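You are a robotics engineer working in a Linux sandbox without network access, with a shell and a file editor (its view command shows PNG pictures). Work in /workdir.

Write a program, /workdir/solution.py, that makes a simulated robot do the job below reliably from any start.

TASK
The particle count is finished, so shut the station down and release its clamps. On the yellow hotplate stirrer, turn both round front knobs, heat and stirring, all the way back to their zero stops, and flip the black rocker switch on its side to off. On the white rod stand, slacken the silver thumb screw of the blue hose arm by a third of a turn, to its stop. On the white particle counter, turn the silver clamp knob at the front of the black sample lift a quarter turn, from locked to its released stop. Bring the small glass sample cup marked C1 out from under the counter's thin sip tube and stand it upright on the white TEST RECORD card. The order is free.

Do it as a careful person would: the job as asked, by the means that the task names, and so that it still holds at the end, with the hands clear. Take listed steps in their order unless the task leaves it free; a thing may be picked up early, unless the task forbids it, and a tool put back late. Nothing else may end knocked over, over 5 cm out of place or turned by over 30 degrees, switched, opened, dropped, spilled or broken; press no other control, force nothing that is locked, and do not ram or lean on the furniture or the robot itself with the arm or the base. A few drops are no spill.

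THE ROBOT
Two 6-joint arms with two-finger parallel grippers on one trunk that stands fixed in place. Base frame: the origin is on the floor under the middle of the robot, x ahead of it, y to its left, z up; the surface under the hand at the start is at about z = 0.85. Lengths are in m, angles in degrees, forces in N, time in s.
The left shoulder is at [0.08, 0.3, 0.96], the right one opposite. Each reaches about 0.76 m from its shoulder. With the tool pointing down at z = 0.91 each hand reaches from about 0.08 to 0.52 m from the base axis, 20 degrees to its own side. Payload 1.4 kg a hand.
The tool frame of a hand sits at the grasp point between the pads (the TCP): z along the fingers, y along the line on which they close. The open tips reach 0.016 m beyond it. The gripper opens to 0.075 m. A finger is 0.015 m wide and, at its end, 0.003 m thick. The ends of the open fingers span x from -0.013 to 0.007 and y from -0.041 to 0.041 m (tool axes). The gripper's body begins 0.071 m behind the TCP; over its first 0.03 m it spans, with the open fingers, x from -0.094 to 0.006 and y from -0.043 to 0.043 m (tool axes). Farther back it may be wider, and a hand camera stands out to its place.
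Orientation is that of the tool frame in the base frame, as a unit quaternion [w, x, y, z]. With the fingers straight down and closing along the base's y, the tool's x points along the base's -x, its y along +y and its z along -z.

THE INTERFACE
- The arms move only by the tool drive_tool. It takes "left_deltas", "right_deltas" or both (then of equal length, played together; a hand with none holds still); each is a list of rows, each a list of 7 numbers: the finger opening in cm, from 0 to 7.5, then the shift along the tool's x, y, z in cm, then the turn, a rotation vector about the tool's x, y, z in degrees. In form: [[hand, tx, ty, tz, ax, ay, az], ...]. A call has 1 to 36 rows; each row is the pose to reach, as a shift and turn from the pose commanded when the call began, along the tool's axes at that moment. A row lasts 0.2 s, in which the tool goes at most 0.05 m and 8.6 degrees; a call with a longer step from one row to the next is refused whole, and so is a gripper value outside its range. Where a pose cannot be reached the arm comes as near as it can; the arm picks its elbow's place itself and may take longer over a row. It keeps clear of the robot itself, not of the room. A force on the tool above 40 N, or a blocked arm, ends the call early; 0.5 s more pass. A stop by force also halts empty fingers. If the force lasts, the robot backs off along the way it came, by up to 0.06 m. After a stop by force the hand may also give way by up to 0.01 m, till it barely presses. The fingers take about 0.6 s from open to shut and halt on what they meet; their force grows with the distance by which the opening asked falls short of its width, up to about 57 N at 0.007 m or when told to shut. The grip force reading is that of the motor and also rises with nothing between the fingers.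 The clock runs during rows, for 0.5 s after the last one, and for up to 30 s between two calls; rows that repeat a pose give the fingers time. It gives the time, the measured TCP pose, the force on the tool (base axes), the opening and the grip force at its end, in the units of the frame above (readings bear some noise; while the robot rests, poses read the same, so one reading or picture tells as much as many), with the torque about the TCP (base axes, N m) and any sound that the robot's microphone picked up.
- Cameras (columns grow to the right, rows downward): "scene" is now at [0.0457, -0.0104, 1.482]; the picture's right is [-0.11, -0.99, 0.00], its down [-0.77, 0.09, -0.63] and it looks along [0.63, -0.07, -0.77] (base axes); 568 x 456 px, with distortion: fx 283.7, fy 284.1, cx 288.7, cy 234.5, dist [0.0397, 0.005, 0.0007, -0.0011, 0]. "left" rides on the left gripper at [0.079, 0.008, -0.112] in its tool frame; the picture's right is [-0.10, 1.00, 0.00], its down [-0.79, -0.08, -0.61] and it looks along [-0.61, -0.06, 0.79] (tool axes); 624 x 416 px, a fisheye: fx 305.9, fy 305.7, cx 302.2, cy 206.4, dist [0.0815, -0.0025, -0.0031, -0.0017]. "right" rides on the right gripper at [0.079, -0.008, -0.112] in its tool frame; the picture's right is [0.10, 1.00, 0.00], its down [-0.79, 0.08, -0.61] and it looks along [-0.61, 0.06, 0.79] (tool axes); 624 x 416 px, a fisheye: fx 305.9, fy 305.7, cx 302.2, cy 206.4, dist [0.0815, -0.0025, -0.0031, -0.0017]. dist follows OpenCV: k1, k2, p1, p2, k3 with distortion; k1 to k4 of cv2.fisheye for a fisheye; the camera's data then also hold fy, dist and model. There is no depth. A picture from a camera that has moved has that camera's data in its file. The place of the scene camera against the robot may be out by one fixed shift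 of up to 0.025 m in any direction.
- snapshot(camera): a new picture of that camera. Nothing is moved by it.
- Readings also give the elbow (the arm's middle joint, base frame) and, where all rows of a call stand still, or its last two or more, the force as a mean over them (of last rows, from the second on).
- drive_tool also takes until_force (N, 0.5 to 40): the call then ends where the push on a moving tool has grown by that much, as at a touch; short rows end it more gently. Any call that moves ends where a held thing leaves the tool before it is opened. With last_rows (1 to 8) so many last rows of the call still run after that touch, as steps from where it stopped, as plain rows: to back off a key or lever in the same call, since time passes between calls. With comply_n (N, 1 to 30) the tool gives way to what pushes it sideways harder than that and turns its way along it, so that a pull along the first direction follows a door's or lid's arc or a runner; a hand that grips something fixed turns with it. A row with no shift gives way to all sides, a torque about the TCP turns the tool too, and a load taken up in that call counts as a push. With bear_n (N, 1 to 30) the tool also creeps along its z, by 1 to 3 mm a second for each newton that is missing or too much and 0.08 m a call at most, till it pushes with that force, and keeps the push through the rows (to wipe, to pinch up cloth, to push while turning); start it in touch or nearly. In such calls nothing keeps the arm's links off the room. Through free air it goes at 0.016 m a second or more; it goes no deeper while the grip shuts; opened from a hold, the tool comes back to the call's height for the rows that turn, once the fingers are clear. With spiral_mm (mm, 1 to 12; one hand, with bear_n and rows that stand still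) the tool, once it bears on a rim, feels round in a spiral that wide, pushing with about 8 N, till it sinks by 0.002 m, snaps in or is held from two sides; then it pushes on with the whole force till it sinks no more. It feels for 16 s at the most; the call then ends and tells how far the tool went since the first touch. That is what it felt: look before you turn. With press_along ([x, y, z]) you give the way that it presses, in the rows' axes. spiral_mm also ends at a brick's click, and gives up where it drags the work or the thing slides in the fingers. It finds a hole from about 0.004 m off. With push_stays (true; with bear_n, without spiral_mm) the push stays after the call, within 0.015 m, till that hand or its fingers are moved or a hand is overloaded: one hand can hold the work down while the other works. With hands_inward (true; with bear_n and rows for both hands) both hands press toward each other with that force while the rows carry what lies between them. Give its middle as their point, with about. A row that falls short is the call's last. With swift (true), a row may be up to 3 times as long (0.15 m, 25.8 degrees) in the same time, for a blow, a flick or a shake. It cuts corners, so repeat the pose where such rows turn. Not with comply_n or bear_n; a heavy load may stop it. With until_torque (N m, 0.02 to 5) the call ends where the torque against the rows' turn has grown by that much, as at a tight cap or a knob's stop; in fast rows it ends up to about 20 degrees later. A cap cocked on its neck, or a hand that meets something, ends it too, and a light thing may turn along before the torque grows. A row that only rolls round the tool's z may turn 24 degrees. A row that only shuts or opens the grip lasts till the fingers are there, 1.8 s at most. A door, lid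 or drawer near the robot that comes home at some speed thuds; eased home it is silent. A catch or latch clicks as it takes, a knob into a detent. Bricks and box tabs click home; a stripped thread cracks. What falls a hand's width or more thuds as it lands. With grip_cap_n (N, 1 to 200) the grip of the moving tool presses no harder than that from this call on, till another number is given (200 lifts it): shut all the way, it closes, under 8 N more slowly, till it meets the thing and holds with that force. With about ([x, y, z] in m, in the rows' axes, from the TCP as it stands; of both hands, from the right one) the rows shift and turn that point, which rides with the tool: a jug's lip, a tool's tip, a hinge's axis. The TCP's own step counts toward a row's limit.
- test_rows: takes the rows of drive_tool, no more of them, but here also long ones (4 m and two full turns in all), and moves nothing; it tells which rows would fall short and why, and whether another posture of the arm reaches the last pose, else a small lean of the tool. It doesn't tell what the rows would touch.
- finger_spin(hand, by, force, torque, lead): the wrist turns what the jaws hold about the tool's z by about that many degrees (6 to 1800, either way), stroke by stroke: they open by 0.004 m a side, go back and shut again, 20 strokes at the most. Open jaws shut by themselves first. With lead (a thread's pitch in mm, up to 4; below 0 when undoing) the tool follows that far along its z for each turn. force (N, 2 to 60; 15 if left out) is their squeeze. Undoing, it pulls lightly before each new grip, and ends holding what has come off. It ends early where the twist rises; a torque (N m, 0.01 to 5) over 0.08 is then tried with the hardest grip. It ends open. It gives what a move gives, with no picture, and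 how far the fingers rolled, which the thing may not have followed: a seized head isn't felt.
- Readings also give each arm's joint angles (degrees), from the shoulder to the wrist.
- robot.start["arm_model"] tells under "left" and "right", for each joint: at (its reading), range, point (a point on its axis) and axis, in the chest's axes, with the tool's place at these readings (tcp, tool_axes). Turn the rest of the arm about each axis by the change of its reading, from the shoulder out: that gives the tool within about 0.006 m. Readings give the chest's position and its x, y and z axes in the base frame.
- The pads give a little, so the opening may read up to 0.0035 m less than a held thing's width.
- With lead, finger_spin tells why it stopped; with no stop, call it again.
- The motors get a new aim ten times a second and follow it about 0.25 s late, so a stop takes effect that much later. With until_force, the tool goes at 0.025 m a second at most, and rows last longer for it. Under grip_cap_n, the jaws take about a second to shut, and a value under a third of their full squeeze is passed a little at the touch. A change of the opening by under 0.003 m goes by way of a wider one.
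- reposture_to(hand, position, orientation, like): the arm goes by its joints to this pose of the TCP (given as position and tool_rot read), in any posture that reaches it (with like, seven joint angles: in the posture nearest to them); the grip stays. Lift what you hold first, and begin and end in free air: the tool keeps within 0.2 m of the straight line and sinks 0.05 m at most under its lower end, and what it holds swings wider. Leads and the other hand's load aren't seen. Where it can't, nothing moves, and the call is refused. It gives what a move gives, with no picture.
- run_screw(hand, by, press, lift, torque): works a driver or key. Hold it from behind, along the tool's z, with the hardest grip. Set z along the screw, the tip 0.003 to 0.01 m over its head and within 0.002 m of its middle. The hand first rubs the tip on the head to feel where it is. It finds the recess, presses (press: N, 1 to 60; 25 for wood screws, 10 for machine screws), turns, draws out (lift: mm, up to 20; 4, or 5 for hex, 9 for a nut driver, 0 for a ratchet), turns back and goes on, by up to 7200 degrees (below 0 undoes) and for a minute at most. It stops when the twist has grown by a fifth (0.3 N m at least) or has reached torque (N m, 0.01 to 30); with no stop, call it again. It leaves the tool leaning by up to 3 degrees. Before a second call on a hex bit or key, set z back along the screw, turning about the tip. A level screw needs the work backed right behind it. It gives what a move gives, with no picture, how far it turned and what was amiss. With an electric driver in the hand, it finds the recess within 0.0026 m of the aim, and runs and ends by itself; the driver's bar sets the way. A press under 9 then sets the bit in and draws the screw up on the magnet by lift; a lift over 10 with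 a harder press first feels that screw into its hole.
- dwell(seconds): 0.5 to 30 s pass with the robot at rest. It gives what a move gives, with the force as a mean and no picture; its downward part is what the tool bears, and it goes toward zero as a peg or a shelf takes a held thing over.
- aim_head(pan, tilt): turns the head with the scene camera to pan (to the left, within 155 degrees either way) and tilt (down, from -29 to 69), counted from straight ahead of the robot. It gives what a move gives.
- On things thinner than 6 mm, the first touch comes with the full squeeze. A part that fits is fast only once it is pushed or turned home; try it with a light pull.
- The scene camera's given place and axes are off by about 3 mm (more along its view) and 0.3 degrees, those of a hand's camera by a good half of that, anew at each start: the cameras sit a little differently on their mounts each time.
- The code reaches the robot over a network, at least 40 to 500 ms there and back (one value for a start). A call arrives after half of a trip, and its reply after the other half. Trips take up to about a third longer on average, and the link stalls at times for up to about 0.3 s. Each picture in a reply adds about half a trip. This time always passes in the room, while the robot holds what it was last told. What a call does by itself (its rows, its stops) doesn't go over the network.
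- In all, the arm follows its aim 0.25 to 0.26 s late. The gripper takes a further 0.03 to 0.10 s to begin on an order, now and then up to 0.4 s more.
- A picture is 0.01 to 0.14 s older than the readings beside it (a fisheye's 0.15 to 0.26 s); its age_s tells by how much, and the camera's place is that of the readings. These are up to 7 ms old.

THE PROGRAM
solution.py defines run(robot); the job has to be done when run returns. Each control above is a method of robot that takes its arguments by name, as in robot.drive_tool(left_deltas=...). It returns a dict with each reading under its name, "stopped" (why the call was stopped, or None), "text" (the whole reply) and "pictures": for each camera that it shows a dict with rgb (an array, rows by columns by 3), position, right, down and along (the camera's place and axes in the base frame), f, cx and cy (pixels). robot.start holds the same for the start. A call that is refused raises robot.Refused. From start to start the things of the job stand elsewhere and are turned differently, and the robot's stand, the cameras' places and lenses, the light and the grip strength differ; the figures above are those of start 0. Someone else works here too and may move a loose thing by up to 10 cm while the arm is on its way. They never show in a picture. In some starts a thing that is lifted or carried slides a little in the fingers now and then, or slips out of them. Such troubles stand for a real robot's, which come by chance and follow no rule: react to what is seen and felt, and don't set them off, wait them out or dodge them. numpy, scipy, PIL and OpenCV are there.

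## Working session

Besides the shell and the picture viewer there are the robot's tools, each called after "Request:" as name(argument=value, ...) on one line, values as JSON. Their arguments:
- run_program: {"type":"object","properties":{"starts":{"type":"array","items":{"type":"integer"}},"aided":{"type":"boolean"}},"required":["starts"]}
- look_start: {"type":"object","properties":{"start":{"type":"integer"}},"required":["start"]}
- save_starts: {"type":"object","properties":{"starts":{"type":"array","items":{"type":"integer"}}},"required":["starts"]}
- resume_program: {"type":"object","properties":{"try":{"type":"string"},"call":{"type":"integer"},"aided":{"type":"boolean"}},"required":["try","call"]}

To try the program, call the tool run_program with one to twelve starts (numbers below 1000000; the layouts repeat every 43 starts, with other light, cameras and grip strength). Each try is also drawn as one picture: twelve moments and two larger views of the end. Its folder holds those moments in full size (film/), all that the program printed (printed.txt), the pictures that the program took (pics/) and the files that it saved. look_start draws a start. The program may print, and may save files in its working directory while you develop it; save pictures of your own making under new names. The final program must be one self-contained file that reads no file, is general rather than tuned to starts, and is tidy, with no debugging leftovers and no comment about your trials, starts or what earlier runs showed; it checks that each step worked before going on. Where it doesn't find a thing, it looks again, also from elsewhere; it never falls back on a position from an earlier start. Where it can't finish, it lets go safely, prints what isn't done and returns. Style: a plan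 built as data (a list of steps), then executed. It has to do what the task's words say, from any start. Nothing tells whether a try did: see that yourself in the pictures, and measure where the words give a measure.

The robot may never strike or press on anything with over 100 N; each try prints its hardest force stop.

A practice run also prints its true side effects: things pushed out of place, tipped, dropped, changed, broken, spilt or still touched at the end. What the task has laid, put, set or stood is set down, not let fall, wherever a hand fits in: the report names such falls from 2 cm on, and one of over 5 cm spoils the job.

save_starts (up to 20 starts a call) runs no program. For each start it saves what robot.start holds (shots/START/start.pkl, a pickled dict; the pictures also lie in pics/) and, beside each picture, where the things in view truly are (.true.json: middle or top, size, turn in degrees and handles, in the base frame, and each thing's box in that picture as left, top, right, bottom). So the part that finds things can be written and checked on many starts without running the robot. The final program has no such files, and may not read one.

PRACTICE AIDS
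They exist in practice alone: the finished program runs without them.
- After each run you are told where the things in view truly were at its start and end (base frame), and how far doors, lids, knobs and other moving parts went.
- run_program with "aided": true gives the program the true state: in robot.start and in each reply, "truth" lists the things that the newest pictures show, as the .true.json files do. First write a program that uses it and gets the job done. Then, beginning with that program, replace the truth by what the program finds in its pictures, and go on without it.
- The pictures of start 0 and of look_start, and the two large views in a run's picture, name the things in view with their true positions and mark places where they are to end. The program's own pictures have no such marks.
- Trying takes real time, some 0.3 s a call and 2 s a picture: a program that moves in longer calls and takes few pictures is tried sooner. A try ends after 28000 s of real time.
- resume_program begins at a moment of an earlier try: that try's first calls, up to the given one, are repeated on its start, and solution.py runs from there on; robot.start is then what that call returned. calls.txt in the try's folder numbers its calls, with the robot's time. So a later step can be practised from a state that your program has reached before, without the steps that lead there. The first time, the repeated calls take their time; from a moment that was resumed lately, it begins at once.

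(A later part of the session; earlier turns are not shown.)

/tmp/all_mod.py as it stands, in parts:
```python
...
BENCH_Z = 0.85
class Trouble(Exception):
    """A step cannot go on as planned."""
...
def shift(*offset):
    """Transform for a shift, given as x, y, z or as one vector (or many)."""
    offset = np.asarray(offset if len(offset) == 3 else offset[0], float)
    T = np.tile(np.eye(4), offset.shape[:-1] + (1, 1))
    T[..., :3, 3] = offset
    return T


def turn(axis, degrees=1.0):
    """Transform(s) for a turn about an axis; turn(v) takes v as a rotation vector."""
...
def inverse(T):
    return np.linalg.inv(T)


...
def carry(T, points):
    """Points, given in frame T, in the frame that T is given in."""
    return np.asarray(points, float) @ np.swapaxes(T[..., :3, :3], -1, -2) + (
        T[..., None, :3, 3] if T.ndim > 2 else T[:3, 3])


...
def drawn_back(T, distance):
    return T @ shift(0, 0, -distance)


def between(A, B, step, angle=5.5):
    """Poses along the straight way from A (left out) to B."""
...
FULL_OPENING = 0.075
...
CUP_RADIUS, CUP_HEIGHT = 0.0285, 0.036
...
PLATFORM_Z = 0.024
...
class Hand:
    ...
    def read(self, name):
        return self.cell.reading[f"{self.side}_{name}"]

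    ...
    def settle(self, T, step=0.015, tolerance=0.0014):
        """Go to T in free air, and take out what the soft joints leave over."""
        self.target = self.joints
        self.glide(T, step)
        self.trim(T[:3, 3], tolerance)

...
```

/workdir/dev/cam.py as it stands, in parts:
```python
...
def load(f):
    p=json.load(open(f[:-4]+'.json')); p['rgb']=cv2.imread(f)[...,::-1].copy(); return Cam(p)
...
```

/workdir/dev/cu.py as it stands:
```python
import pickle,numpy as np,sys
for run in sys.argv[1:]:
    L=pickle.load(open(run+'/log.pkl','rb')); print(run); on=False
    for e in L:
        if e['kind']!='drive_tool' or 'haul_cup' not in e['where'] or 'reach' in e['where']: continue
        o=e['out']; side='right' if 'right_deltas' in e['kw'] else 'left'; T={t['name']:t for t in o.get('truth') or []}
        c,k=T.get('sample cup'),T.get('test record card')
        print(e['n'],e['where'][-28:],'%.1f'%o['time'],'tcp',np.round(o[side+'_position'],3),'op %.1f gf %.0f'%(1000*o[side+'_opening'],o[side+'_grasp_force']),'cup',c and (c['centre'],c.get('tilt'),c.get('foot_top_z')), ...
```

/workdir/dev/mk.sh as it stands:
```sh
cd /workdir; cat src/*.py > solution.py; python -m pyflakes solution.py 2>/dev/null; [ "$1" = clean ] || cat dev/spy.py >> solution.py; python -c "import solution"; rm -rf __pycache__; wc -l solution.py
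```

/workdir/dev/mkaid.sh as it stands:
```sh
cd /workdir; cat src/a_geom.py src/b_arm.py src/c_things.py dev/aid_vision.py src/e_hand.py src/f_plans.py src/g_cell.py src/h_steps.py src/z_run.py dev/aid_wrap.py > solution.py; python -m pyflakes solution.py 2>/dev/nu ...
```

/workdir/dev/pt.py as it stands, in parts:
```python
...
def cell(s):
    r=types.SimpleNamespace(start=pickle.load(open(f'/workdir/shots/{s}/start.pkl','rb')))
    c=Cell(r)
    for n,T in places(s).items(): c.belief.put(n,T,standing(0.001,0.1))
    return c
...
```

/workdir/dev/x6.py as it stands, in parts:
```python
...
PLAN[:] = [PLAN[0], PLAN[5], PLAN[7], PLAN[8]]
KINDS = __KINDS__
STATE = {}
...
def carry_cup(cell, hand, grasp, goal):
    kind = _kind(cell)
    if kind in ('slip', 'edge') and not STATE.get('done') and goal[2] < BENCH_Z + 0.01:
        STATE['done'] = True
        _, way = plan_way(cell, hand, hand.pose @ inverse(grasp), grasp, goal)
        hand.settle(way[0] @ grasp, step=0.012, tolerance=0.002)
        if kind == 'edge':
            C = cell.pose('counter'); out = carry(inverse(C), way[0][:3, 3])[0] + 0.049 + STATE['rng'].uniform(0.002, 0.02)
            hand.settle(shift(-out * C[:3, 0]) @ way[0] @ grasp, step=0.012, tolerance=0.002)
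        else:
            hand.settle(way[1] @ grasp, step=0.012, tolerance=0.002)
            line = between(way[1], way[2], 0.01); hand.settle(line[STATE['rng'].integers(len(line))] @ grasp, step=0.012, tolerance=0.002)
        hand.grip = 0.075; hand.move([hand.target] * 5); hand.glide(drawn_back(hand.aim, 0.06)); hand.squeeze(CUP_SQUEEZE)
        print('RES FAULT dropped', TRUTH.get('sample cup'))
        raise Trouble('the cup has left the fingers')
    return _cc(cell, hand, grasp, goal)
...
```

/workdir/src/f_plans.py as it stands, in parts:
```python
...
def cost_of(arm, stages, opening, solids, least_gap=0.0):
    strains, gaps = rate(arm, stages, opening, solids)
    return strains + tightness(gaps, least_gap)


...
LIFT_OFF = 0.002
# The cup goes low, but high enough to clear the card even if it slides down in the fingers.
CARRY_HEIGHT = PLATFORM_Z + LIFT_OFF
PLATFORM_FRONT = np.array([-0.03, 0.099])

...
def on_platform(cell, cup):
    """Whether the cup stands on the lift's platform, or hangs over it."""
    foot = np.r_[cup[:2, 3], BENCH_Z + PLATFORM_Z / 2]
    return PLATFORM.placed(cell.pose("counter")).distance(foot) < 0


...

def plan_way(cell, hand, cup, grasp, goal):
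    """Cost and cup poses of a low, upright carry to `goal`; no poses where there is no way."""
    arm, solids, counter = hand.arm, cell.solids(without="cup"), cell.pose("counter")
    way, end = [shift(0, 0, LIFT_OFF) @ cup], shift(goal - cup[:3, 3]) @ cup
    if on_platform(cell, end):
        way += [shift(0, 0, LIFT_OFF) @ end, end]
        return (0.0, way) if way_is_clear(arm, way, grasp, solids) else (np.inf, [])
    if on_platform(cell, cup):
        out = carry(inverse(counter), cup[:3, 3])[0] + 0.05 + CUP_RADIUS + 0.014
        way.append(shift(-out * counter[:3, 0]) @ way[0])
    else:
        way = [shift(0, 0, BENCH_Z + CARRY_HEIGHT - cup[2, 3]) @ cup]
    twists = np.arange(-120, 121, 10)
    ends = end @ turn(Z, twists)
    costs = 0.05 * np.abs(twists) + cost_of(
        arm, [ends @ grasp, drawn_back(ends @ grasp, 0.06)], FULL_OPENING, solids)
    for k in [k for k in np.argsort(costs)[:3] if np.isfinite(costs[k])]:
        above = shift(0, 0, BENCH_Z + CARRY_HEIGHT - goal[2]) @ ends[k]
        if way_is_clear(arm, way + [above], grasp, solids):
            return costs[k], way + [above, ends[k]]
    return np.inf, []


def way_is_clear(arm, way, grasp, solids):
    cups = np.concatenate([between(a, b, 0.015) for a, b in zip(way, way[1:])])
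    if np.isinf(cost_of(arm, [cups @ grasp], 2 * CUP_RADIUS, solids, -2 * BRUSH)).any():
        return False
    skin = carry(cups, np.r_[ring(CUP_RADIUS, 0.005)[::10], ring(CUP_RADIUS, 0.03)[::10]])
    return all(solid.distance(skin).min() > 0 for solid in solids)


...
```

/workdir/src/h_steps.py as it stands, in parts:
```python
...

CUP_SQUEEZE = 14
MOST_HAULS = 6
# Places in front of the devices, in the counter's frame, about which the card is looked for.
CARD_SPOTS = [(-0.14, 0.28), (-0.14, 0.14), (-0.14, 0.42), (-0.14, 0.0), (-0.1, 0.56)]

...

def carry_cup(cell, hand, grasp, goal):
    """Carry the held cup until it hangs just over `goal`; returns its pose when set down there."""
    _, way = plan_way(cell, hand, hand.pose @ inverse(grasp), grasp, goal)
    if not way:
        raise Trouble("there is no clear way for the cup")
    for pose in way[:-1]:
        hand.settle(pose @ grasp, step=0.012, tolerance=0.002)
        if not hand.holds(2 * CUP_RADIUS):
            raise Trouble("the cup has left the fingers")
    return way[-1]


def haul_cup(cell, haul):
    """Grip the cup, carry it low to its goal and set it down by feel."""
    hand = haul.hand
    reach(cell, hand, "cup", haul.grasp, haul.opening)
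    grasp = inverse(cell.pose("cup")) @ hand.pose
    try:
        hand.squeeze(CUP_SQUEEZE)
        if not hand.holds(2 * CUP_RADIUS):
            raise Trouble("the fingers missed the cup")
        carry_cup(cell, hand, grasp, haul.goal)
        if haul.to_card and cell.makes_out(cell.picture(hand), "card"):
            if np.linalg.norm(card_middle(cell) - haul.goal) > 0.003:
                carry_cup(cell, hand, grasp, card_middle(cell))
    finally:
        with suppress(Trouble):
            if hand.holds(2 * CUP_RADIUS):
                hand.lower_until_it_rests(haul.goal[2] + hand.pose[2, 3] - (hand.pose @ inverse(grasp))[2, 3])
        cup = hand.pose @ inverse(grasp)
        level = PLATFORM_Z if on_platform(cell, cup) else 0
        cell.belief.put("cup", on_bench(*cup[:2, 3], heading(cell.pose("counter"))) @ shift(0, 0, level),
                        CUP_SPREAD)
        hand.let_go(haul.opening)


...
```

```bash
cd /workdir && cp -r src /tmp/src_before_slip && python - <<'E'
import re
p='src/f_plans.py'; s=open(p).read()
s=s.replace('''CARRY_HEIGHT = PLATFORM_Z + LIFT_OFF
''','''CARRY_HEIGHT = 0.038
LONGEST_STRETCH = 0.07
''')
old=s[s.index('def plan_way('):s.index('def way_is_clear(')]
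new='''def raised(cup):
    return shift(0, 0, BENCH_Z + CARRY_HEIGHT - cup[2, 3]) @ cup


def plan_way(cell, hand, cup, grasp, goal):
    """The cost of an upright carry to just over `goal`, and the cup's poses at the stops on
    the way; no stops where there is no way."""
    arm, solids, counter = hand.arm, cell.solids(without="cup"), cell.pose("counter")
    lifted, end = shift(0, 0, LIFT_OFF) @ cup, shift(goal - cup[:3, 3]) @ cup
    if on_platform(cell, end):
        stops = [lifted, shift(0, 0, LIFT_OFF) @ end]
        return (0.0, stops) if way_is_clear(arm, stops + [end], grasp, solids) else (np.inf, [])
    way_out = [raised(cup)]
    if on_platform(cell, cup):
        out = shift(-(carry(inverse(counter), cup[:3, 3])[0] + 0.064 + CUP_RADIUS) * counter[:3, 0])
        way_out = [lifted, out @ lifted, out @ raised(cup)]
    twists = np.arange(-120, 121, 10)
    ends = end @ turn(Z, twists)
    costs = 0.05 * np.abs(twists) + cost_of(
        arm, [ends @ grasp, drawn_back(ends @ grasp, 0.06)], FULL_OPENING, solids)
    for k in [k for k in np.argsort(costs)[:3] if np.isfinite(costs[k])]:
        stops = [*way_out, *between(way_out[-1], raised(ends[k]), LONGEST_STRETCH, angle=40)]
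        if way_is_clear(arm, stops, grasp, solids):
            return costs[k], stops
    return np.inf, []


'''
s=s.replace(old,new); open(p,'w').write(s)
p='src/h_steps.py'; s=open(p).read()
old=s[s.index('def carry_cup('):s.index('def haul_cup(')]
new='''def carry_cup(cell, hand, grasp, goal):
    """Carry the held cup until it hangs over `goal`, feeling at each stop whether it is still held."""
    _, stops = plan_way(cell, hand, hand.pose @ inverse(grasp), grasp, goal)
    if not stops:
        raise Trouble("there is no clear way for the cup")
    width = hand.read("opening")
    for pose in stops:
        hand.settle(pose @ grasp, step=0.012, tolerance=0.002)
        if hand.read("opening") < width - RIM_GIVE:
            raise Trouble("the cup has slipped")


'''
s=s.replace(old,new)
s=s.replace('''CUP_SQUEEZE = 14
''','''CUP_SQUEEZE = 14
# The fingers close by more than this when the cup slides down to its rim.
RIM_GIVE = 0.0008
''')
open(p,'w').write(s)
E
python - <<'E'
# opening changes during carries in all logs with the spy
import pickle,glob,numpy as np
R=[]
for run in sorted(glob.glob('/workdir/runs/0[23]*')):
    try: L=pickle.load(open(run+'/log.pkl','rb'))
    except Exception: continue
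    w=None; lo=0
    for e in L:
        if e['kind']!='drive_tool' or 'haul_cup' not in e['where']: continue
        side='right' if 'right_deltas' in e['kw'] else 'left'; op=e['out'][side+'_opening']
        if e['where'].endswith('squeeze'): w=op
        elif 'carry_cup' in e['where'] and w: R.append((round(1000*(op-w),2),run[-14:],e['n']))
R.sort(); print(len(R),R[:14],R[-3:])
E
sh dev/mk.sh; cat dev/pt.py | head -30; time python dev/p5.py
```

```text
323 [(-1.4, '/033_start1014', 177), (-0.4, '/033_start1022', 175), (0.0, '/031_start1000', 143), (0.0, '/031_start1000', 144), (0.0, '/031_start1000', 145), (0.0, '/031_start1000', 146), (0.0, '/031_start1000', 147), (0.0, '/031_start1001', 161), (0.0, '/031_start1001', 162), (0.0, '/031_start1001', 163), (0.0, '/031_start1001', 164), (0.0, '/031_start1002', 145), (0.0, '/031_start1002', 146), (0.0, '/031_start1002', 147)] [(19.0, 's/032_start349', 27), (20.0, 's/032_start346', 26), (20.0, 's/032_start346', 27)]
1921 solution.py
import sys,os,time,pickle,types
sys.path.insert(0,'/workdir/dev')
open('/tmp/all_mod.py','w').write(''.join(open('/workdir/src/'+f).read() for f in sorted(os.listdir('/workdir/src')) if f.endswith('.py'))); sys.path.insert(0,'/tmp')
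import all_mod
from all_mod import *
from summ import truth
np.set_printoptions(precision=3,suppress=True,linewidth=190)
def places(s):
    T=truth(s); a=T['arm thumb screw']['axis']; yaw=np.degrees(np.arctan2(-a[1],-a[0])); St=on_bench(*T['arm thumb screw']['pivot'][:2],yaw)
    P={'stand':St,'hotplate':St@shift(-0.117,0.157,0)@turn(Z,2.7),'counter':St@shift(-0.085,-0.386,0)}
    if 'sample cup' in T: c=T['sample cup']['centre']; P['cup']=shift(c[0],c[1],0.874)@turn(Z,yaw)
    if 'test record card' in T: c=T['test record card']; P['card']=on_bench(*c['centre'][:2],c['yaw'])
    return P
def cell(s):
    r=types.SimpleNamespace(start=pickle.load(open(f'/workdir/shots/{s}/start.pkl','rb')))
    c=Cell(r)
    for n,T in places(s).items(): c.belief.put(n,T,standing(0.001,0.1))
    return c
def stations():
    out={}
    for s in range(43): out.setdefault(tuple(np.round(places(s)['stand'][:2,3],3)),[]).append(s)
    return out
if __name__=='__main__':
    for k,v in sorted(stations().items()): print(np.array(k),v)
    R=np.array([carry(inverse(P['counter']),P['card'][:3,3]) for P in map(places,range(43)) if 'card' in P]); print(len(R),R.min(0),R.max(0)); print(R[np.argsort(R[:,1])][:,:2].T)
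Counter({('cup', 'ok'): 78, ('card', 'ok'): 66, ('card', 'detour'): 20, ('cup', 'detour'): 7, ('cup', 'FAIL'): 1}) 10.8
(7, 'card', 'detour', array([-0.106,  0.37 ,  0.   ]), 1.2) [ 0.67 -0.06]
(7, 'card', 'detour', array([-0.224,  0.303,  0.   ]), 1.1) [ 0.67 -0.06]
(9, 'card', 'detour', array([-0.101,  0.271,  0.   ]), 1.0) [ 0.72 -0.01]
(9, 'card', 'detour', array([-0.133,  0.241,  0.   ]), 1.0) [ 0.72 -0.01]
(15, 'card', 'detour', array([-0.224,  0.185,  0.   ]), 1.0) [ 0.67 -0.06]
(15, 'card', 'detour', array([-0.04 ,  0.229,  0.   ]), 1.2) [ 0.67 -0.06]
(16, 'cup', 'FAIL', array([-0.043, -0.016,  0.   ]), 10.8) [ 0.72 -0.01]
(16, 'card', 'detour', array([-0.191,  0.355,  0.   ]), 0.7) [ 0.72 -0.01]
(16, 'card', 'detour', array([-0.107,  0.367,  0.   ]), 0.8) [ 0.72 -0.01]
(17, 'card', 'detour', array([-0.226,  0.352,  0.   ]), 1.1) [ 0.67 -0.06]
(17, 'card', 'detour', array([-0.219,  0.307,  0.   ]), 1.2) [ 0.67 -0.06]
(20, 'card', 'detour', array([-0.18 ,  0.193,  0.   ]), 1.0) [0.77 0.04]
(20, 'card', 'detour', array([-0.158,  0.278,  0.   ]), 1.0) [0.77 0.04]
(24, 'card', 'detour', array([-0.147,  0.32 ,  0.   ]), 1.0) [0.67 0.14]
(24, 'card', 'detour', array([-0.119,  0.311,  0.   ]), 1.1) [0.67 0.14]
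(26, 'card', 'detour', array([-0.159,  0.171,  0.   ]), 1.1) [ 0.67 -0.06]
(26, 'card', 'detour', array([-0.163,  0.336,  0.   ]), 1.4) [ 0.67 -0.06]
(29, 'card', 'detour', array([-0.177,  0.368,  0.   ]), 0.9) [0.67 0.24]
(29, 'card', 'detour', array([-0.106,  0.327,  0.   ]), 0.8) [0.67 0.24]
(38, 'card', 'detour', array([-0.178,  0.312,  0.   ]), 1.4) [ 0.67 -0.06]
(38, 'card', 'detour', array([-0.136,  0.209,  0.   ]), 1.4) [ 0.67 -0.06]
real	0m56.708s
user	1m38.335s
sys	0m6.747s
```

Request:
run_program(starts=[1014,134], aided=true)

```text
start 1014: the program ran to its end; ended at 413 s after 250 calls; force stops 0; side effects: none; picture: runs/034_start1014/film.png
truly, at the start (base frame, m): heat knob middle [0.648, 0.191, 0.901], turned to 120.0 degrees (shut 0.0, open 270.0); stirring knob middle [0.651, 0.107, 0.901], turned to 135.0 degrees (shut 0.0, open 270.0); arm thumb screw middle [0.755, -0.008, 1.152], turned to 0.0 degrees (shut 0.0, open 120.0); lift clamp knob middle [0.643, -0.394, 0.902], turned to 0.0 degrees (shut 0.0, open 90.0); sample cup middle [0.66, -0.289, 0.892], turned -85.0 degrees; test record card middle [0.519, -0.04, 0.851], turned -76.0 degrees; sample lift middle [0.684, -0.352, 0.884], slid to -0.0 (shut 0.0, open 0.035); control key middle [0.613, -0.542, 0.873], slid to -0.0 (shut 0.0, open 0.003); function key middle [0.616, -0.563, 0.873], slid to -0.0 (shut 0.0, open 0.003); shift key middle [0.633, -0.549, 0.874], slid to -0.0 (shut 0.0, open 0.003); caps lock key middle [0.651, -0.541, 0.876], slid to -0.0 (shut 0.0, open 0.003); system key middle [0.618, -0.582, 0.873], slid to -0.0 (shut 0.0, open 0.003); tab key middle [0.67, -0.537, 0.878], slid to -0.0 (shut 0.0, open 0.003); letter z key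 middle [0.637, -0.579, 0.874], slid to -0.0 (shut 0.0, open 0.003); grave key middle [0.688, -0.53, 0.88], slid to -0.0 (shut 0.0, open 0.003); letter a key middle [0.654, -0.567, 0.876], slid to -0.0 (shut 0.0, open 0.003)
truly, at the end (base frame, m): heat knob middle [0.648, 0.191, 0.901], turned to 0.0 degrees (shut 0.0, open 270.0); stirring knob middle [0.651, 0.107, 0.901], turned to 0.2 degrees (shut 0.0, open 270.0); arm thumb screw middle [0.756, -0.005, 1.078], turned to 120.0 degrees (shut 0.0, open 120.0); lift clamp knob middle [0.643, -0.394, 0.902], turned to 90.0 degrees (shut 0.0, open 90.0); sample cup middle [0.523, -0.039, 0.87], turned -82.0 degrees; test record card middle [0.52, -0.039, 0.851], turned -77.0 degrees; control key middle [0.613, -0.542, 0.873], slid to -0.0 (shut 0.0, open 0.003); function key middle [0.616, -0.563, 0.873], slid to -0.0 (shut 0.0, open 0.003)
truly, parts that move: heat knob turns from 0 (shut) to 270 (open) degrees: 120 at the start, -0 to 120 on the way, 0 at the end; stirring knob turns from 0 (shut) to 270 (open) degrees: 135 at the start, -0 to 135.1 on the way, 0.2 at the end; arm thumb screw turns from 0 (shut) to 120 (open) degrees: 0 at the start, 0 to 120 on the way, 120 at the end; lift clamp knob turns from 0 (shut) to 90 (open) degrees: 0 at the start, 0 to 90 on the way, 90 at the end; sample lift slides from 0 (shut) to 35 (open) mm: -0 at the start, -0 to -0 on the way, -0 at the end; control key slides from 0 (shut) to 3 (open) mm: -0 at the start, -0 to -0 on the way, -0 at the end; function key slides from 0 (shut) to 3 (open) mm: -0 at the start, -0 to -0 on the way, -0 at the end; shift key slides from 0 (shut) to 3 (open) mm: -0 at the start, -0 to -0 on the way, -0 at the end

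start 134: the program ran to its end; ended at 394 s after 223 calls; force stops 0; side effects: none; picture: runs/034_start134/film.png
truly, at the start (base frame, m): heat knob middle [0.648, 0.241, 0.901], turned to 120.0 degrees (shut 0.0, open 270.0); stirring knob middle [0.651, 0.157, 0.901], turned to 135.0 degrees (shut 0.0, open 270.0); arm thumb screw middle [0.755, 0.042, 1.152], turned to 0.0 degrees (shut 0.0, open 120.0); lift clamp knob middle [0.643, -0.344, 0.902], turned to 0.0 degrees (shut 0.0, open 90.0); sample cup middle [0.662, -0.251, 0.892], turned -137.0 degrees; test record card middle [0.567, -0.137, 0.851], turned -174.0 degrees; sample lift middle [0.684, -0.302, 0.884], slid to -0.0 (shut 0.0, open 0.035); control key middle [0.613, -0.492, 0.873], slid to -0.0 (shut 0.0, open 0.003); function key middle [0.616, -0.513, 0.873], slid to -0.0 (shut 0.0, open 0.003); shift key middle [0.633, -0.499, 0.874], slid to -0.0 (shut 0.0, open 0.003); caps lock key middle [0.651, -0.491, 0.876], slid to -0.0 (shut 0.0, open 0.003); system key middle [0.618, -0.532, 0.873], slid to -0.0 (shut 0.0, open 0.003); tab key middle [0.67, -0.487, 0.878], slid to -0.0 (shut 0.0, open 0.003); letter z key middle [0.637, -0.529, 0.874], slid to -0.0 (shut 0.0, open 0.003); alt key middle [0.621, -0.55, 0.873], slid to -0.0 (shut 0.0, open 0.003); letter a key middle [0.654, -0.517, 0.876], slid to -0.0 (shut 0.0, open 0.003)
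truly, at the end (base frame, m): heat knob middle [0.648, 0.241, 0.901], turned to 0.0 degrees (shut 0.0, open 270.0); stirring knob middle [0.651, 0.157, 0.901], turned to 0.0 degrees (shut 0.0, open 270.0); stirrer power switch middle [0.776, 0.311, 0.902], turned to -13.0 degrees (shut -13.0, open 13.0); arm thumb screw middle [0.754, 0.044, 1.081], turned to 119.7 degrees (shut 0.0, open 120.0); lift clamp knob middle [0.643, -0.344, 0.902], turned to 90.0 degrees (shut 0.0, open 90.0); sample cup middle [0.566, -0.137, 0.87], turned -137.0 degrees; test record card middle [0.569, -0.136, 0.851], turned -174.0 degrees; control key middle [0.613, -0.492, 0.873], slid to -0.0 (shut 0.0, open 0.003); function key middle [0.616, -0.513, 0.873], slid to -0.0 (shut 0.0, open 0.003); system key middle [0.618, -0.532, 0.873], slid to -0.0 (shut 0.0, open 0.003); shift key middle [0.633, -0.499, 0.874], slid to -0.0 (shut 0.0, open 0.003); alt key middle [0.621, -0.55, 0.873], slid to -0.0 (shut 0.0, open 0.003); letter z key middle [0.637, -0.529, 0.874], slid to -0.0 (shut 0.0, open 0.003)
truly, parts that move: heat knob turns from 0 (shut) to 270 (open) degrees: 120 at the start, -0 to 120 on the way, 0 at the end; stirring knob turns from 0 (shut) to 270 (open) degrees: 135 at the start, -0 to 135 on the way, 0 at the end; arm thumb screw turns from 0 (shut) to 120 (open) degrees: 0 at the start, 0 to 120 on the way, 119.7 at the end; lift clamp knob turns from 0 (shut) to 90 (open) degrees: 0 at the start, 0 to 90 on the way, 90 at the end; sample lift slides from 0 (shut) to 35 (open) mm: -0 at the start, -0 to 2.2 on the way, -0 at the end; control key slides from 0 (shut) to 3 (open) mm: -0 at the start, -0 to -0 on the way, -0 at the end; function key slides from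 0 (shut) to 3 (open) mm: -0 at the start, -0 to -0 on the way, -0 at the end; shift key slides from 0 (shut) to 3 (open) mm: -0 at the start, -0 to -0 on the way, -0 at the end
```

```bash
cd /workdir && python dev/cu.py runs/034_start1014 runs/034_start134 | cut -c1-220; python dev/sm.py runs/034_*
```

```text
runs/034_start1014
171 move_cup>haul_cup>squeeze 300.7 tcp [ 0.655 -0.29   0.898] op 55.8 gf 16 cup ([0.66, -0.289, 0.892], 0, [0.874, 0.91]) card [0.519, -0.04, 0.851] 
172 l_cup>carry_cup>settle>glide 301.7 tcp [ 0.654 -0.29   0.899] op 55.8 gf 16 cup ([0.66, -0.289, 0.892], 0, [0.874, 0.91]) card [0.519, -0.04, 0.851] 
173 l_cup>carry_cup>settle>glide 303.7 tcp [ 0.586 -0.289  0.898] op 55.8 gf 16 cup ([0.591, -0.291, 0.891], 1, [0.873, 0.91]) card [0.519, -0.04, 0.851] 
174 ul_cup>carry_cup>settle>trim 304.7 tcp [ 0.587 -0.289  0.9  ] op 55.5 gf 14 cup ([0.591, -0.291, 0.893], 0, [0.875, 0.912]) card [0.519, -0.04, 0.851] 
175 l_cup>carry_cup>settle>glide 305.9 tcp [ 0.588 -0.29   0.914] op 55.5 gf 14 cup ([0.592, -0.291, 0.908], 1, [0.889, 0.926]) card [0.519, -0.04, 0.851] 
176 l_cup>carry_cup>settle>glide 307.9 tcp [ 0.568 -0.225  0.912] op 55.5 gf 14 cup ([0.572, -0.228, 0.905], 1, [0.887, 0.924]) card [0.519, -0.04, 0.851] 
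177 ul_cup>carry_cup>settle>trim 308.9 tcp [ 0.568 -0.225  0.912] op 55.5 gf 14 cup ([0.573, -0.228, 0.906], 1, [0.887, 0.924]) card [0.519, -0.04, 0.851] 
178 ul_cup>carry_cup>settle>trim 309.9 tcp [ 0.57  -0.226  0.915] op 55.5 gf 14 cup ([0.574, -0.227, 0.908], 1, [0.889, 0.927]) card [0.519, -0.04, 0.851] 
179 l_cup>carry_cup>settle>glide 311.9 tcp [ 0.554 -0.163  0.919] op 55.5 gf 14 cup ([0.559, -0.166, 0.912], 1, [0.893, 0.931]) card [0.519, -0.04, 0.851] 
180 ul_cup>carry_cup>settle>trim 312.9 tcp [ 0.553 -0.162  0.919] op 55.5 gf 14 cup ([0.559, -0.166, 0.912], 1, [0.893, 0.931]) card [0.519, -0.04, 0.851] 
181 ul_cup>carry_cup>settle>trim 313.9 tcp [ 0.552 -0.162  0.918] op 55.5 gf 14 cup ([0.558, -0.166, 0.912], 1, [0.893, 0.93]) card [0.519, -0.04, 0.851] 
182 ul_cup>carry_cup>settle>trim 315.0 tcp [ 0.55  -0.162  0.915] op 55.5 gf 14 cup ([0.556, -0.166, 0.909], 1, [0.89, 0.927]) card [0.519, -0.04, 0.851] 
183 l_cup>carry_cup>settle>glide 317.0 tcp [ 0.532 -0.099  0.916] op 55.5 gf 14 cup ([0.538, -0.103, 0.909], 1, [0.89, 0.927]) card [0.519, -0.04, 0.851] 
184 l_cup>carry_cup>settle>glide 319.0 tcp [ 0.514 -0.036  0.915] op 55.5 gf 13 cup ([0.52, -0.041, 0.908], 1, [0.889, 0.927]) card [0.519, -0.04, 0.851] 
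187 p>lower_until_it_rests>glide 322.0 tcp [ 0.513 -0.035  0.912] op 55.5 gf 14 cup ([0.52, -0.041, 0.905], 1, [0.886, 0.924]) card [0.519, -0.04, 0.851] 
188 p>lower_until_it_rests>glide 323.0 tcp [ 0.513 -0.035  0.91 ] op 55.5 gf 14 cup ([0.52, -0.041, 0.903], 1, [0.884, 0.922]) card [0.519, -0.04, 0.851] 
189 p>lower_until_it_rests>glide 324.0 tcp [ 0.513 -0.036  0.907] op 55.5 gf 14 cup ([0.52, -0.041, 0.9], 1, [0.881, 0.919]) card [0.519, -0.04, 0.851] 
190 p>lower_until_it_rests>glide 325.0 tcp [ 0.514 -0.035  0.903] op 55.5 gf 14 cup ([0.52, -0.04, 0.896], 1, [0.877, 0.915]) card [0.519, -0.04, 0.851] 
191 p>lower_until_it_rests>glide 326.0 tcp [ 0.513 -0.036  0.9  ] op 55.5 gf 14 cup ([0.52, -0.04, 0.893], 1, [0.874, 0.912]) card [0.519, -0.04, 0.851] 
192 p>lower_until_it_rests>glide 327.0 tcp [ 0.514 -0.035  0.897] op 55.5 gf 14 cup ([0.521, -0.04, 0.89], 1, [0.871, 0.909]) card [0.519, -0.04, 0.851] 
193 p>lower_until_it_rests>glide 328.0 tcp [ 0.514 -0.035  0.893] op 55.5 gf 14 cup ([0.521, -0.04, 0.886], 1, [0.867, 0.904]) card [0.519, -0.04, 0.851] 
194 p>lower_until_it_rests>glide 329.0 tcp [ 0.514 -0.035  0.89 ] op 55.5 gf 14 cup ([0.521, -0.04, 0.883], 1, [0.864, 0.901]) card [0.519, -0.04, 0.851] 
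195 p>lower_until_it_rests>glide 330.0 tcp [ 0.514 -0.036  0.888] op 55.5 gf 14 cup ([0.52, -0.04, 0.88], 1, [0.862, 0.899]) card [0.519, -0.04, 0.851] 
196 p>lower_until_it_rests>glide 331.0 tcp [ 0.514 -0.035  0.885] op 55.5 gf 14 cup ([0.521, -0.04, 0.878], 1, [0.859, 0.897]) card [0.519, -0.04, 0.851] 
197 p>lower_until_it_rests>glide 331.9 tcp [ 0.514 -0.035  0.881] op 55.5 gf 13 cup ([0.521, -0.04, 0.874], 1, [0.855, 0.892]) card [0.519, -0.04, 0.851] 
198 p>lower_until_it_rests>glide 332.9 tcp [ 0.514 -0.034  0.878] op 55.5 gf 14 cup ([0.521, -0.04, 0.871], 1, [0.852, 0.89]) card [0.519, -0.04, 0.851] 
199 p>lower_until_it_rests>glide 333.9 tcp [ 0.515 -0.034  0.878] op 55.5 gf 14 cup ([0.522, -0.039, 0.871], 2, [0.852, 0.89]) card [0.52, -0.039, 0.851] 
200 ve_cup>haul_cup>let_go>relax 335.3 tcp [ 0.516 -0.034  0.878] op 55.5 gf 14 cup ([0.522, -0.039, 0.871], 2, [0.852, 0.89]) card [0.52, -0.039, 0.851] 
201 move_cup>haul_cup>let_go 336.7 tcp [ 0.516 -0.033  0.879] op 75.3 gf 0 cup ([0.523, -0.039, 0.87], 0, [0.852, 0.888]) card [0.52, -0.039, 0.851] 
202 move_cup>haul_cup>let_go 338.5 tcp [ 0.464 -0.033  0.927] op 75.3 gf 0 cup ([0.523, -0.039, 0.87], 0, [0.852, 0.888]) card [0.52, -0.039, 0.851] 
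runs/034_start134
149 move_cup>haul_cup>squeeze 278.0 tcp [ 0.661 -0.258  0.901] op 55.7 gf 15 cup ([0.662, -0.253, 0.892], 0, [0.874, 0.91]) card [0.567, -0.137, 0.851] 
150 l_cup>carry_cup>settle>glide 279.1 tcp [ 0.66  -0.258  0.904] op 55.7 gf 15 cup ([0.661, -0.253, 0.894], 0, [0.875, 0.912]) card [0.567, -0.137, 0.851] 
151 l_cup>carry_cup>settle>glide 281.3 tcp [ 0.587 -0.256  0.896] op 55.7 gf 14 cup ([0.589, -0.255, 0.887], 1, [0.868, 0.905]) card [0.567, -0.137, 0.851] 
152 ul_cup>carry_cup>settle>trim 282.4 tcp [ 0.589 -0.256  0.902] op 55.7 gf 14 cup ([0.591, -0.255, 0.893], 1, [0.874, 0.911]) card [0.567, -0.137, 0.851] 
153 l_cup>carry_cup>settle>glide 283.7 tcp [ 0.589 -0.258  0.917] op 55.7 gf 15 cup ([0.591, -0.255, 0.907], 0, [0.889, 0.925]) card [0.567, -0.137, 0.851] 
154 l_cup>carry_cup>settle>glide 285.9 tcp [ 0.576 -0.197  0.917] op 55.7 gf 14 cup ([0.577, -0.197, 0.909], 0, [0.89, 0.927]) card [0.567, -0.137, 0.851] 
155 l_cup>carry_cup>settle>glide 288.0 tcp [ 0.563 -0.137  0.916] op 55.7 gf 14 cup ([0.565, -0.138, 0.909], 1, [0.89, 0.927]) card [0.567, -0.137, 0.851] 
158 p>lower_until_it_rests>glide 291.5 tcp [ 0.563 -0.136  0.912] op 55.7 gf 15 cup ([0.565, -0.138, 0.906], 1, [0.887, 0.924]) card [0.567, -0.137, 0.851] 
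159 p>lower_until_it_rests>glide 292.6 tcp [ 0.563 -0.136  0.911] op 55.7 gf 14 cup ([0.565, -0.138, 0.905], 1, [0.886, 0.923]) card [0.567, -0.137, 0.851] 
160 p>lower_until_it_rests>glide 293.8 tcp [ 0.563 -0.136  0.907] op 55.7 gf 14 cup ([0.564, -0.138, 0.9], 0, [0.882, 0.918]) card [0.567, -0.137, 0.851] 
161 p>lower_until_it_rests>glide 294.9 tcp [ 0.563 -0.136  0.904] op 55.7 gf 14 cup ([0.565, -0.138, 0.898], 1, [0.88, 0.916]) card [0.567, -0.137, 0.851] 
162 p>lower_until_it_rests>glide 296.1 tcp [ 0.562 -0.136  0.901] op 55.7 gf 14 cup ([0.564, -0.138, 0.894], 0, [0.876, 0.912]) card [0.567, -0.137, 0.851] 
163 p>lower_until_it_rests>glide 297.2 tcp [ 0.562 -0.136  0.898] op 55.7 gf 14 cup ([0.564, -0.138, 0.891], 0, [0.873, 0.91]) card [0.567, -0.137, 0.851] 
164 p>lower_until_it_rests>glide 298.4 tcp [ 0.562 -0.136  0.895] op 55.7 gf 14 cup ([0.564, -0.138, 0.889], 0, [0.87, 0.907]) card [0.567, -0.137, 0.851] 
165 p>lower_until_it_rests>glide 299.6 tcp [ 0.562 -0.136  0.892] op 55.7 gf 14 cup ([0.564, -0.138, 0.885], 0, [0.867, 0.904]) card [0.567, -0.137, 0.851] 
166 p>lower_until_it_rests>glide 300.7 tcp [ 0.562 -0.136  0.889] op 55.7 gf 14 cup ([0.564, -0.138, 0.883], 0, [0.865, 0.901]) card [0.567, -0.137, 0.851] 
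167 p>lower_until_it_rests>glide 301.9 tcp [ 0.562 -0.137  0.886] op 55.7 gf 15 cup ([0.564, -0.138, 0.88], 0, [0.861, 0.898]) card [0.567, -0.137, 0.851] 
168 p>lower_until_it_rests>glide 303.0 tcp [ 0.562 -0.136  0.882] op 55.7 gf 14 cup ([0.564, -0.137, 0.876], 0, [0.858, 0.895]) card [0.567, -0.137, 0.851] 
169 p>lower_until_it_rests>glide 304.1 tcp [ 0.563 -0.136  0.88 ] op 55.7 gf 14 cup ([0.565, -0.137, 0.874], 1, [0.855, 0.892]) card [0.567, -0.137, 0.851] 
170 p>lower_until_it_rests>glide 305.3 tcp [ 0.563 -0.136  0.877] op 55.7 gf 14 cup ([0.565, -0.137, 0.87], 0, [0.852, 0.889]) card [0.567, -0.137, 0.851] 
171 p>lower_until_it_rests>glide 306.5 tcp [ 0.565 -0.135  0.877] op 55.7 gf 14 cup ([0.567, -0.136, 0.871], 1, [0.852, 0.889]) card [0.569, -0.136, 0.851] 
172 ve_cup>haul_cup>let_go>relax 308.0 tcp [ 0.564 -0.135  0.878] op 55.7 gf 14 cup ([0.566, -0.137, 0.871], 1, [0.853, 0.889]) card [0.569, -0.136, 0.851] 
173 move_cup>haul_cup>let_go 309.6 tcp [ 0.564 -0.136  0.878] op 74.6 gf 0 cup ([0.566, -0.137, 0.87], 0, [0.852, 0.888]) card [0.569, -0.136, 0.851] 
174 move_cup>haul_cup>let_go 311.6 tcp [ 0.514 -0.134  0.926] op 74.6 gf 0 cup ([0.566, -0.137, 0.87], 0, [0.852, 0.888]) card [0.569, -0.136, 0.851] 
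== runs/034_start1014 switch [(12, 13.0), (52, 2.0), (60, -13.0)]
   9:ptr 120.6; 22: heat 134.0 T; 25:ptr -1.3; 28:ptr 135.2; 41: stirring 148.6 T; 44:ptr 1.2; [47 hotplate BAD 0.25] 54:tap T(1.5); 62:tap T(-13.0); 71:tap T(-13.0); 78:tap T(-13.0); 82:lit F; 118: thumb screw 65.2 F; 134: thumb screw 69.0 F; 150: thumb screw 23.4 T; [159 card BAD 0.10] 159:on F [271.4 79.5 23. ]; 159:haul r card; 208:on T [0.9 1.9 0.5]; 221: clamp 85.0 F; 224:star 86.0; 238: clamp 24.0 F; 241:star 89.9; 247:on T [-0.5 2.1 0.9];
   worst settle lags [(6.2, 63), (4.1, 179), (3.6, 228)] trims [3, 3, 3, 2]
== runs/034_start134 switch [(12, 13.0), (58, 6.7), (59, 6.1), (65, -13.0)]
   9:ptr 122.1; 28: heat 134.8 T; 31:ptr -1.4; 34:ptr 135.2; 47: stirring 148.2 T; 50:ptr 1.9; [53 hotplate BAD 0.17] 60:tap T(6.0); 67:tap T(-13.0); 73:tap T(-13.0); 79:tap T(-13.0); 83:lit F; 
   89 TROUBLE the stand is not where it was @ slacken_screw>turn_dial>reach>measured
   126: thumb screw 132.2 T; [136 card BAD 0.10] 136:on F [-81.5 123.3 24.8]; 136:haul r card; 180:on T [ 1.9 -0.2 1. ]; 194: clamp 84.7 F; 197:star 85.9; 211: clamp 23.7 F; 214:star 90.3; 220:on T [ 1.2 -1.1 0.2];
   worst settle lags [(7.2, 151), (4.1, 93), (2.8, 38)] trims [6, 3, 1, 1]
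```

```bash
cd /workdir && python - <<'E'
p='dev/x6.py'; s=open(p).read()
s=s.replace("""            line = between(way[1], way[2], 0.01); hand.settle(""","""            hand.settle(way[2] @ grasp, step=0.012, tolerance=0.002)
            line = between(way[2], way[-1], 0.01); hand.settle(""")
open(p,'w').write(s)
E
sh dev/mk.sh && sed "s/__KINDS__/['slip']/" dev/x6.py >> solution.py && tail -5 solution.py
```

```text
1921 solution.py
            if min(s.distance(p) for s in cell.solids()[1:]) > 0.06: break
        cell.belief.origin['card'] = shift(d) @ cell.belief.origin['card']
_run2 = run
def run(robot):
    STATE.clear(); _run2(robot)
```

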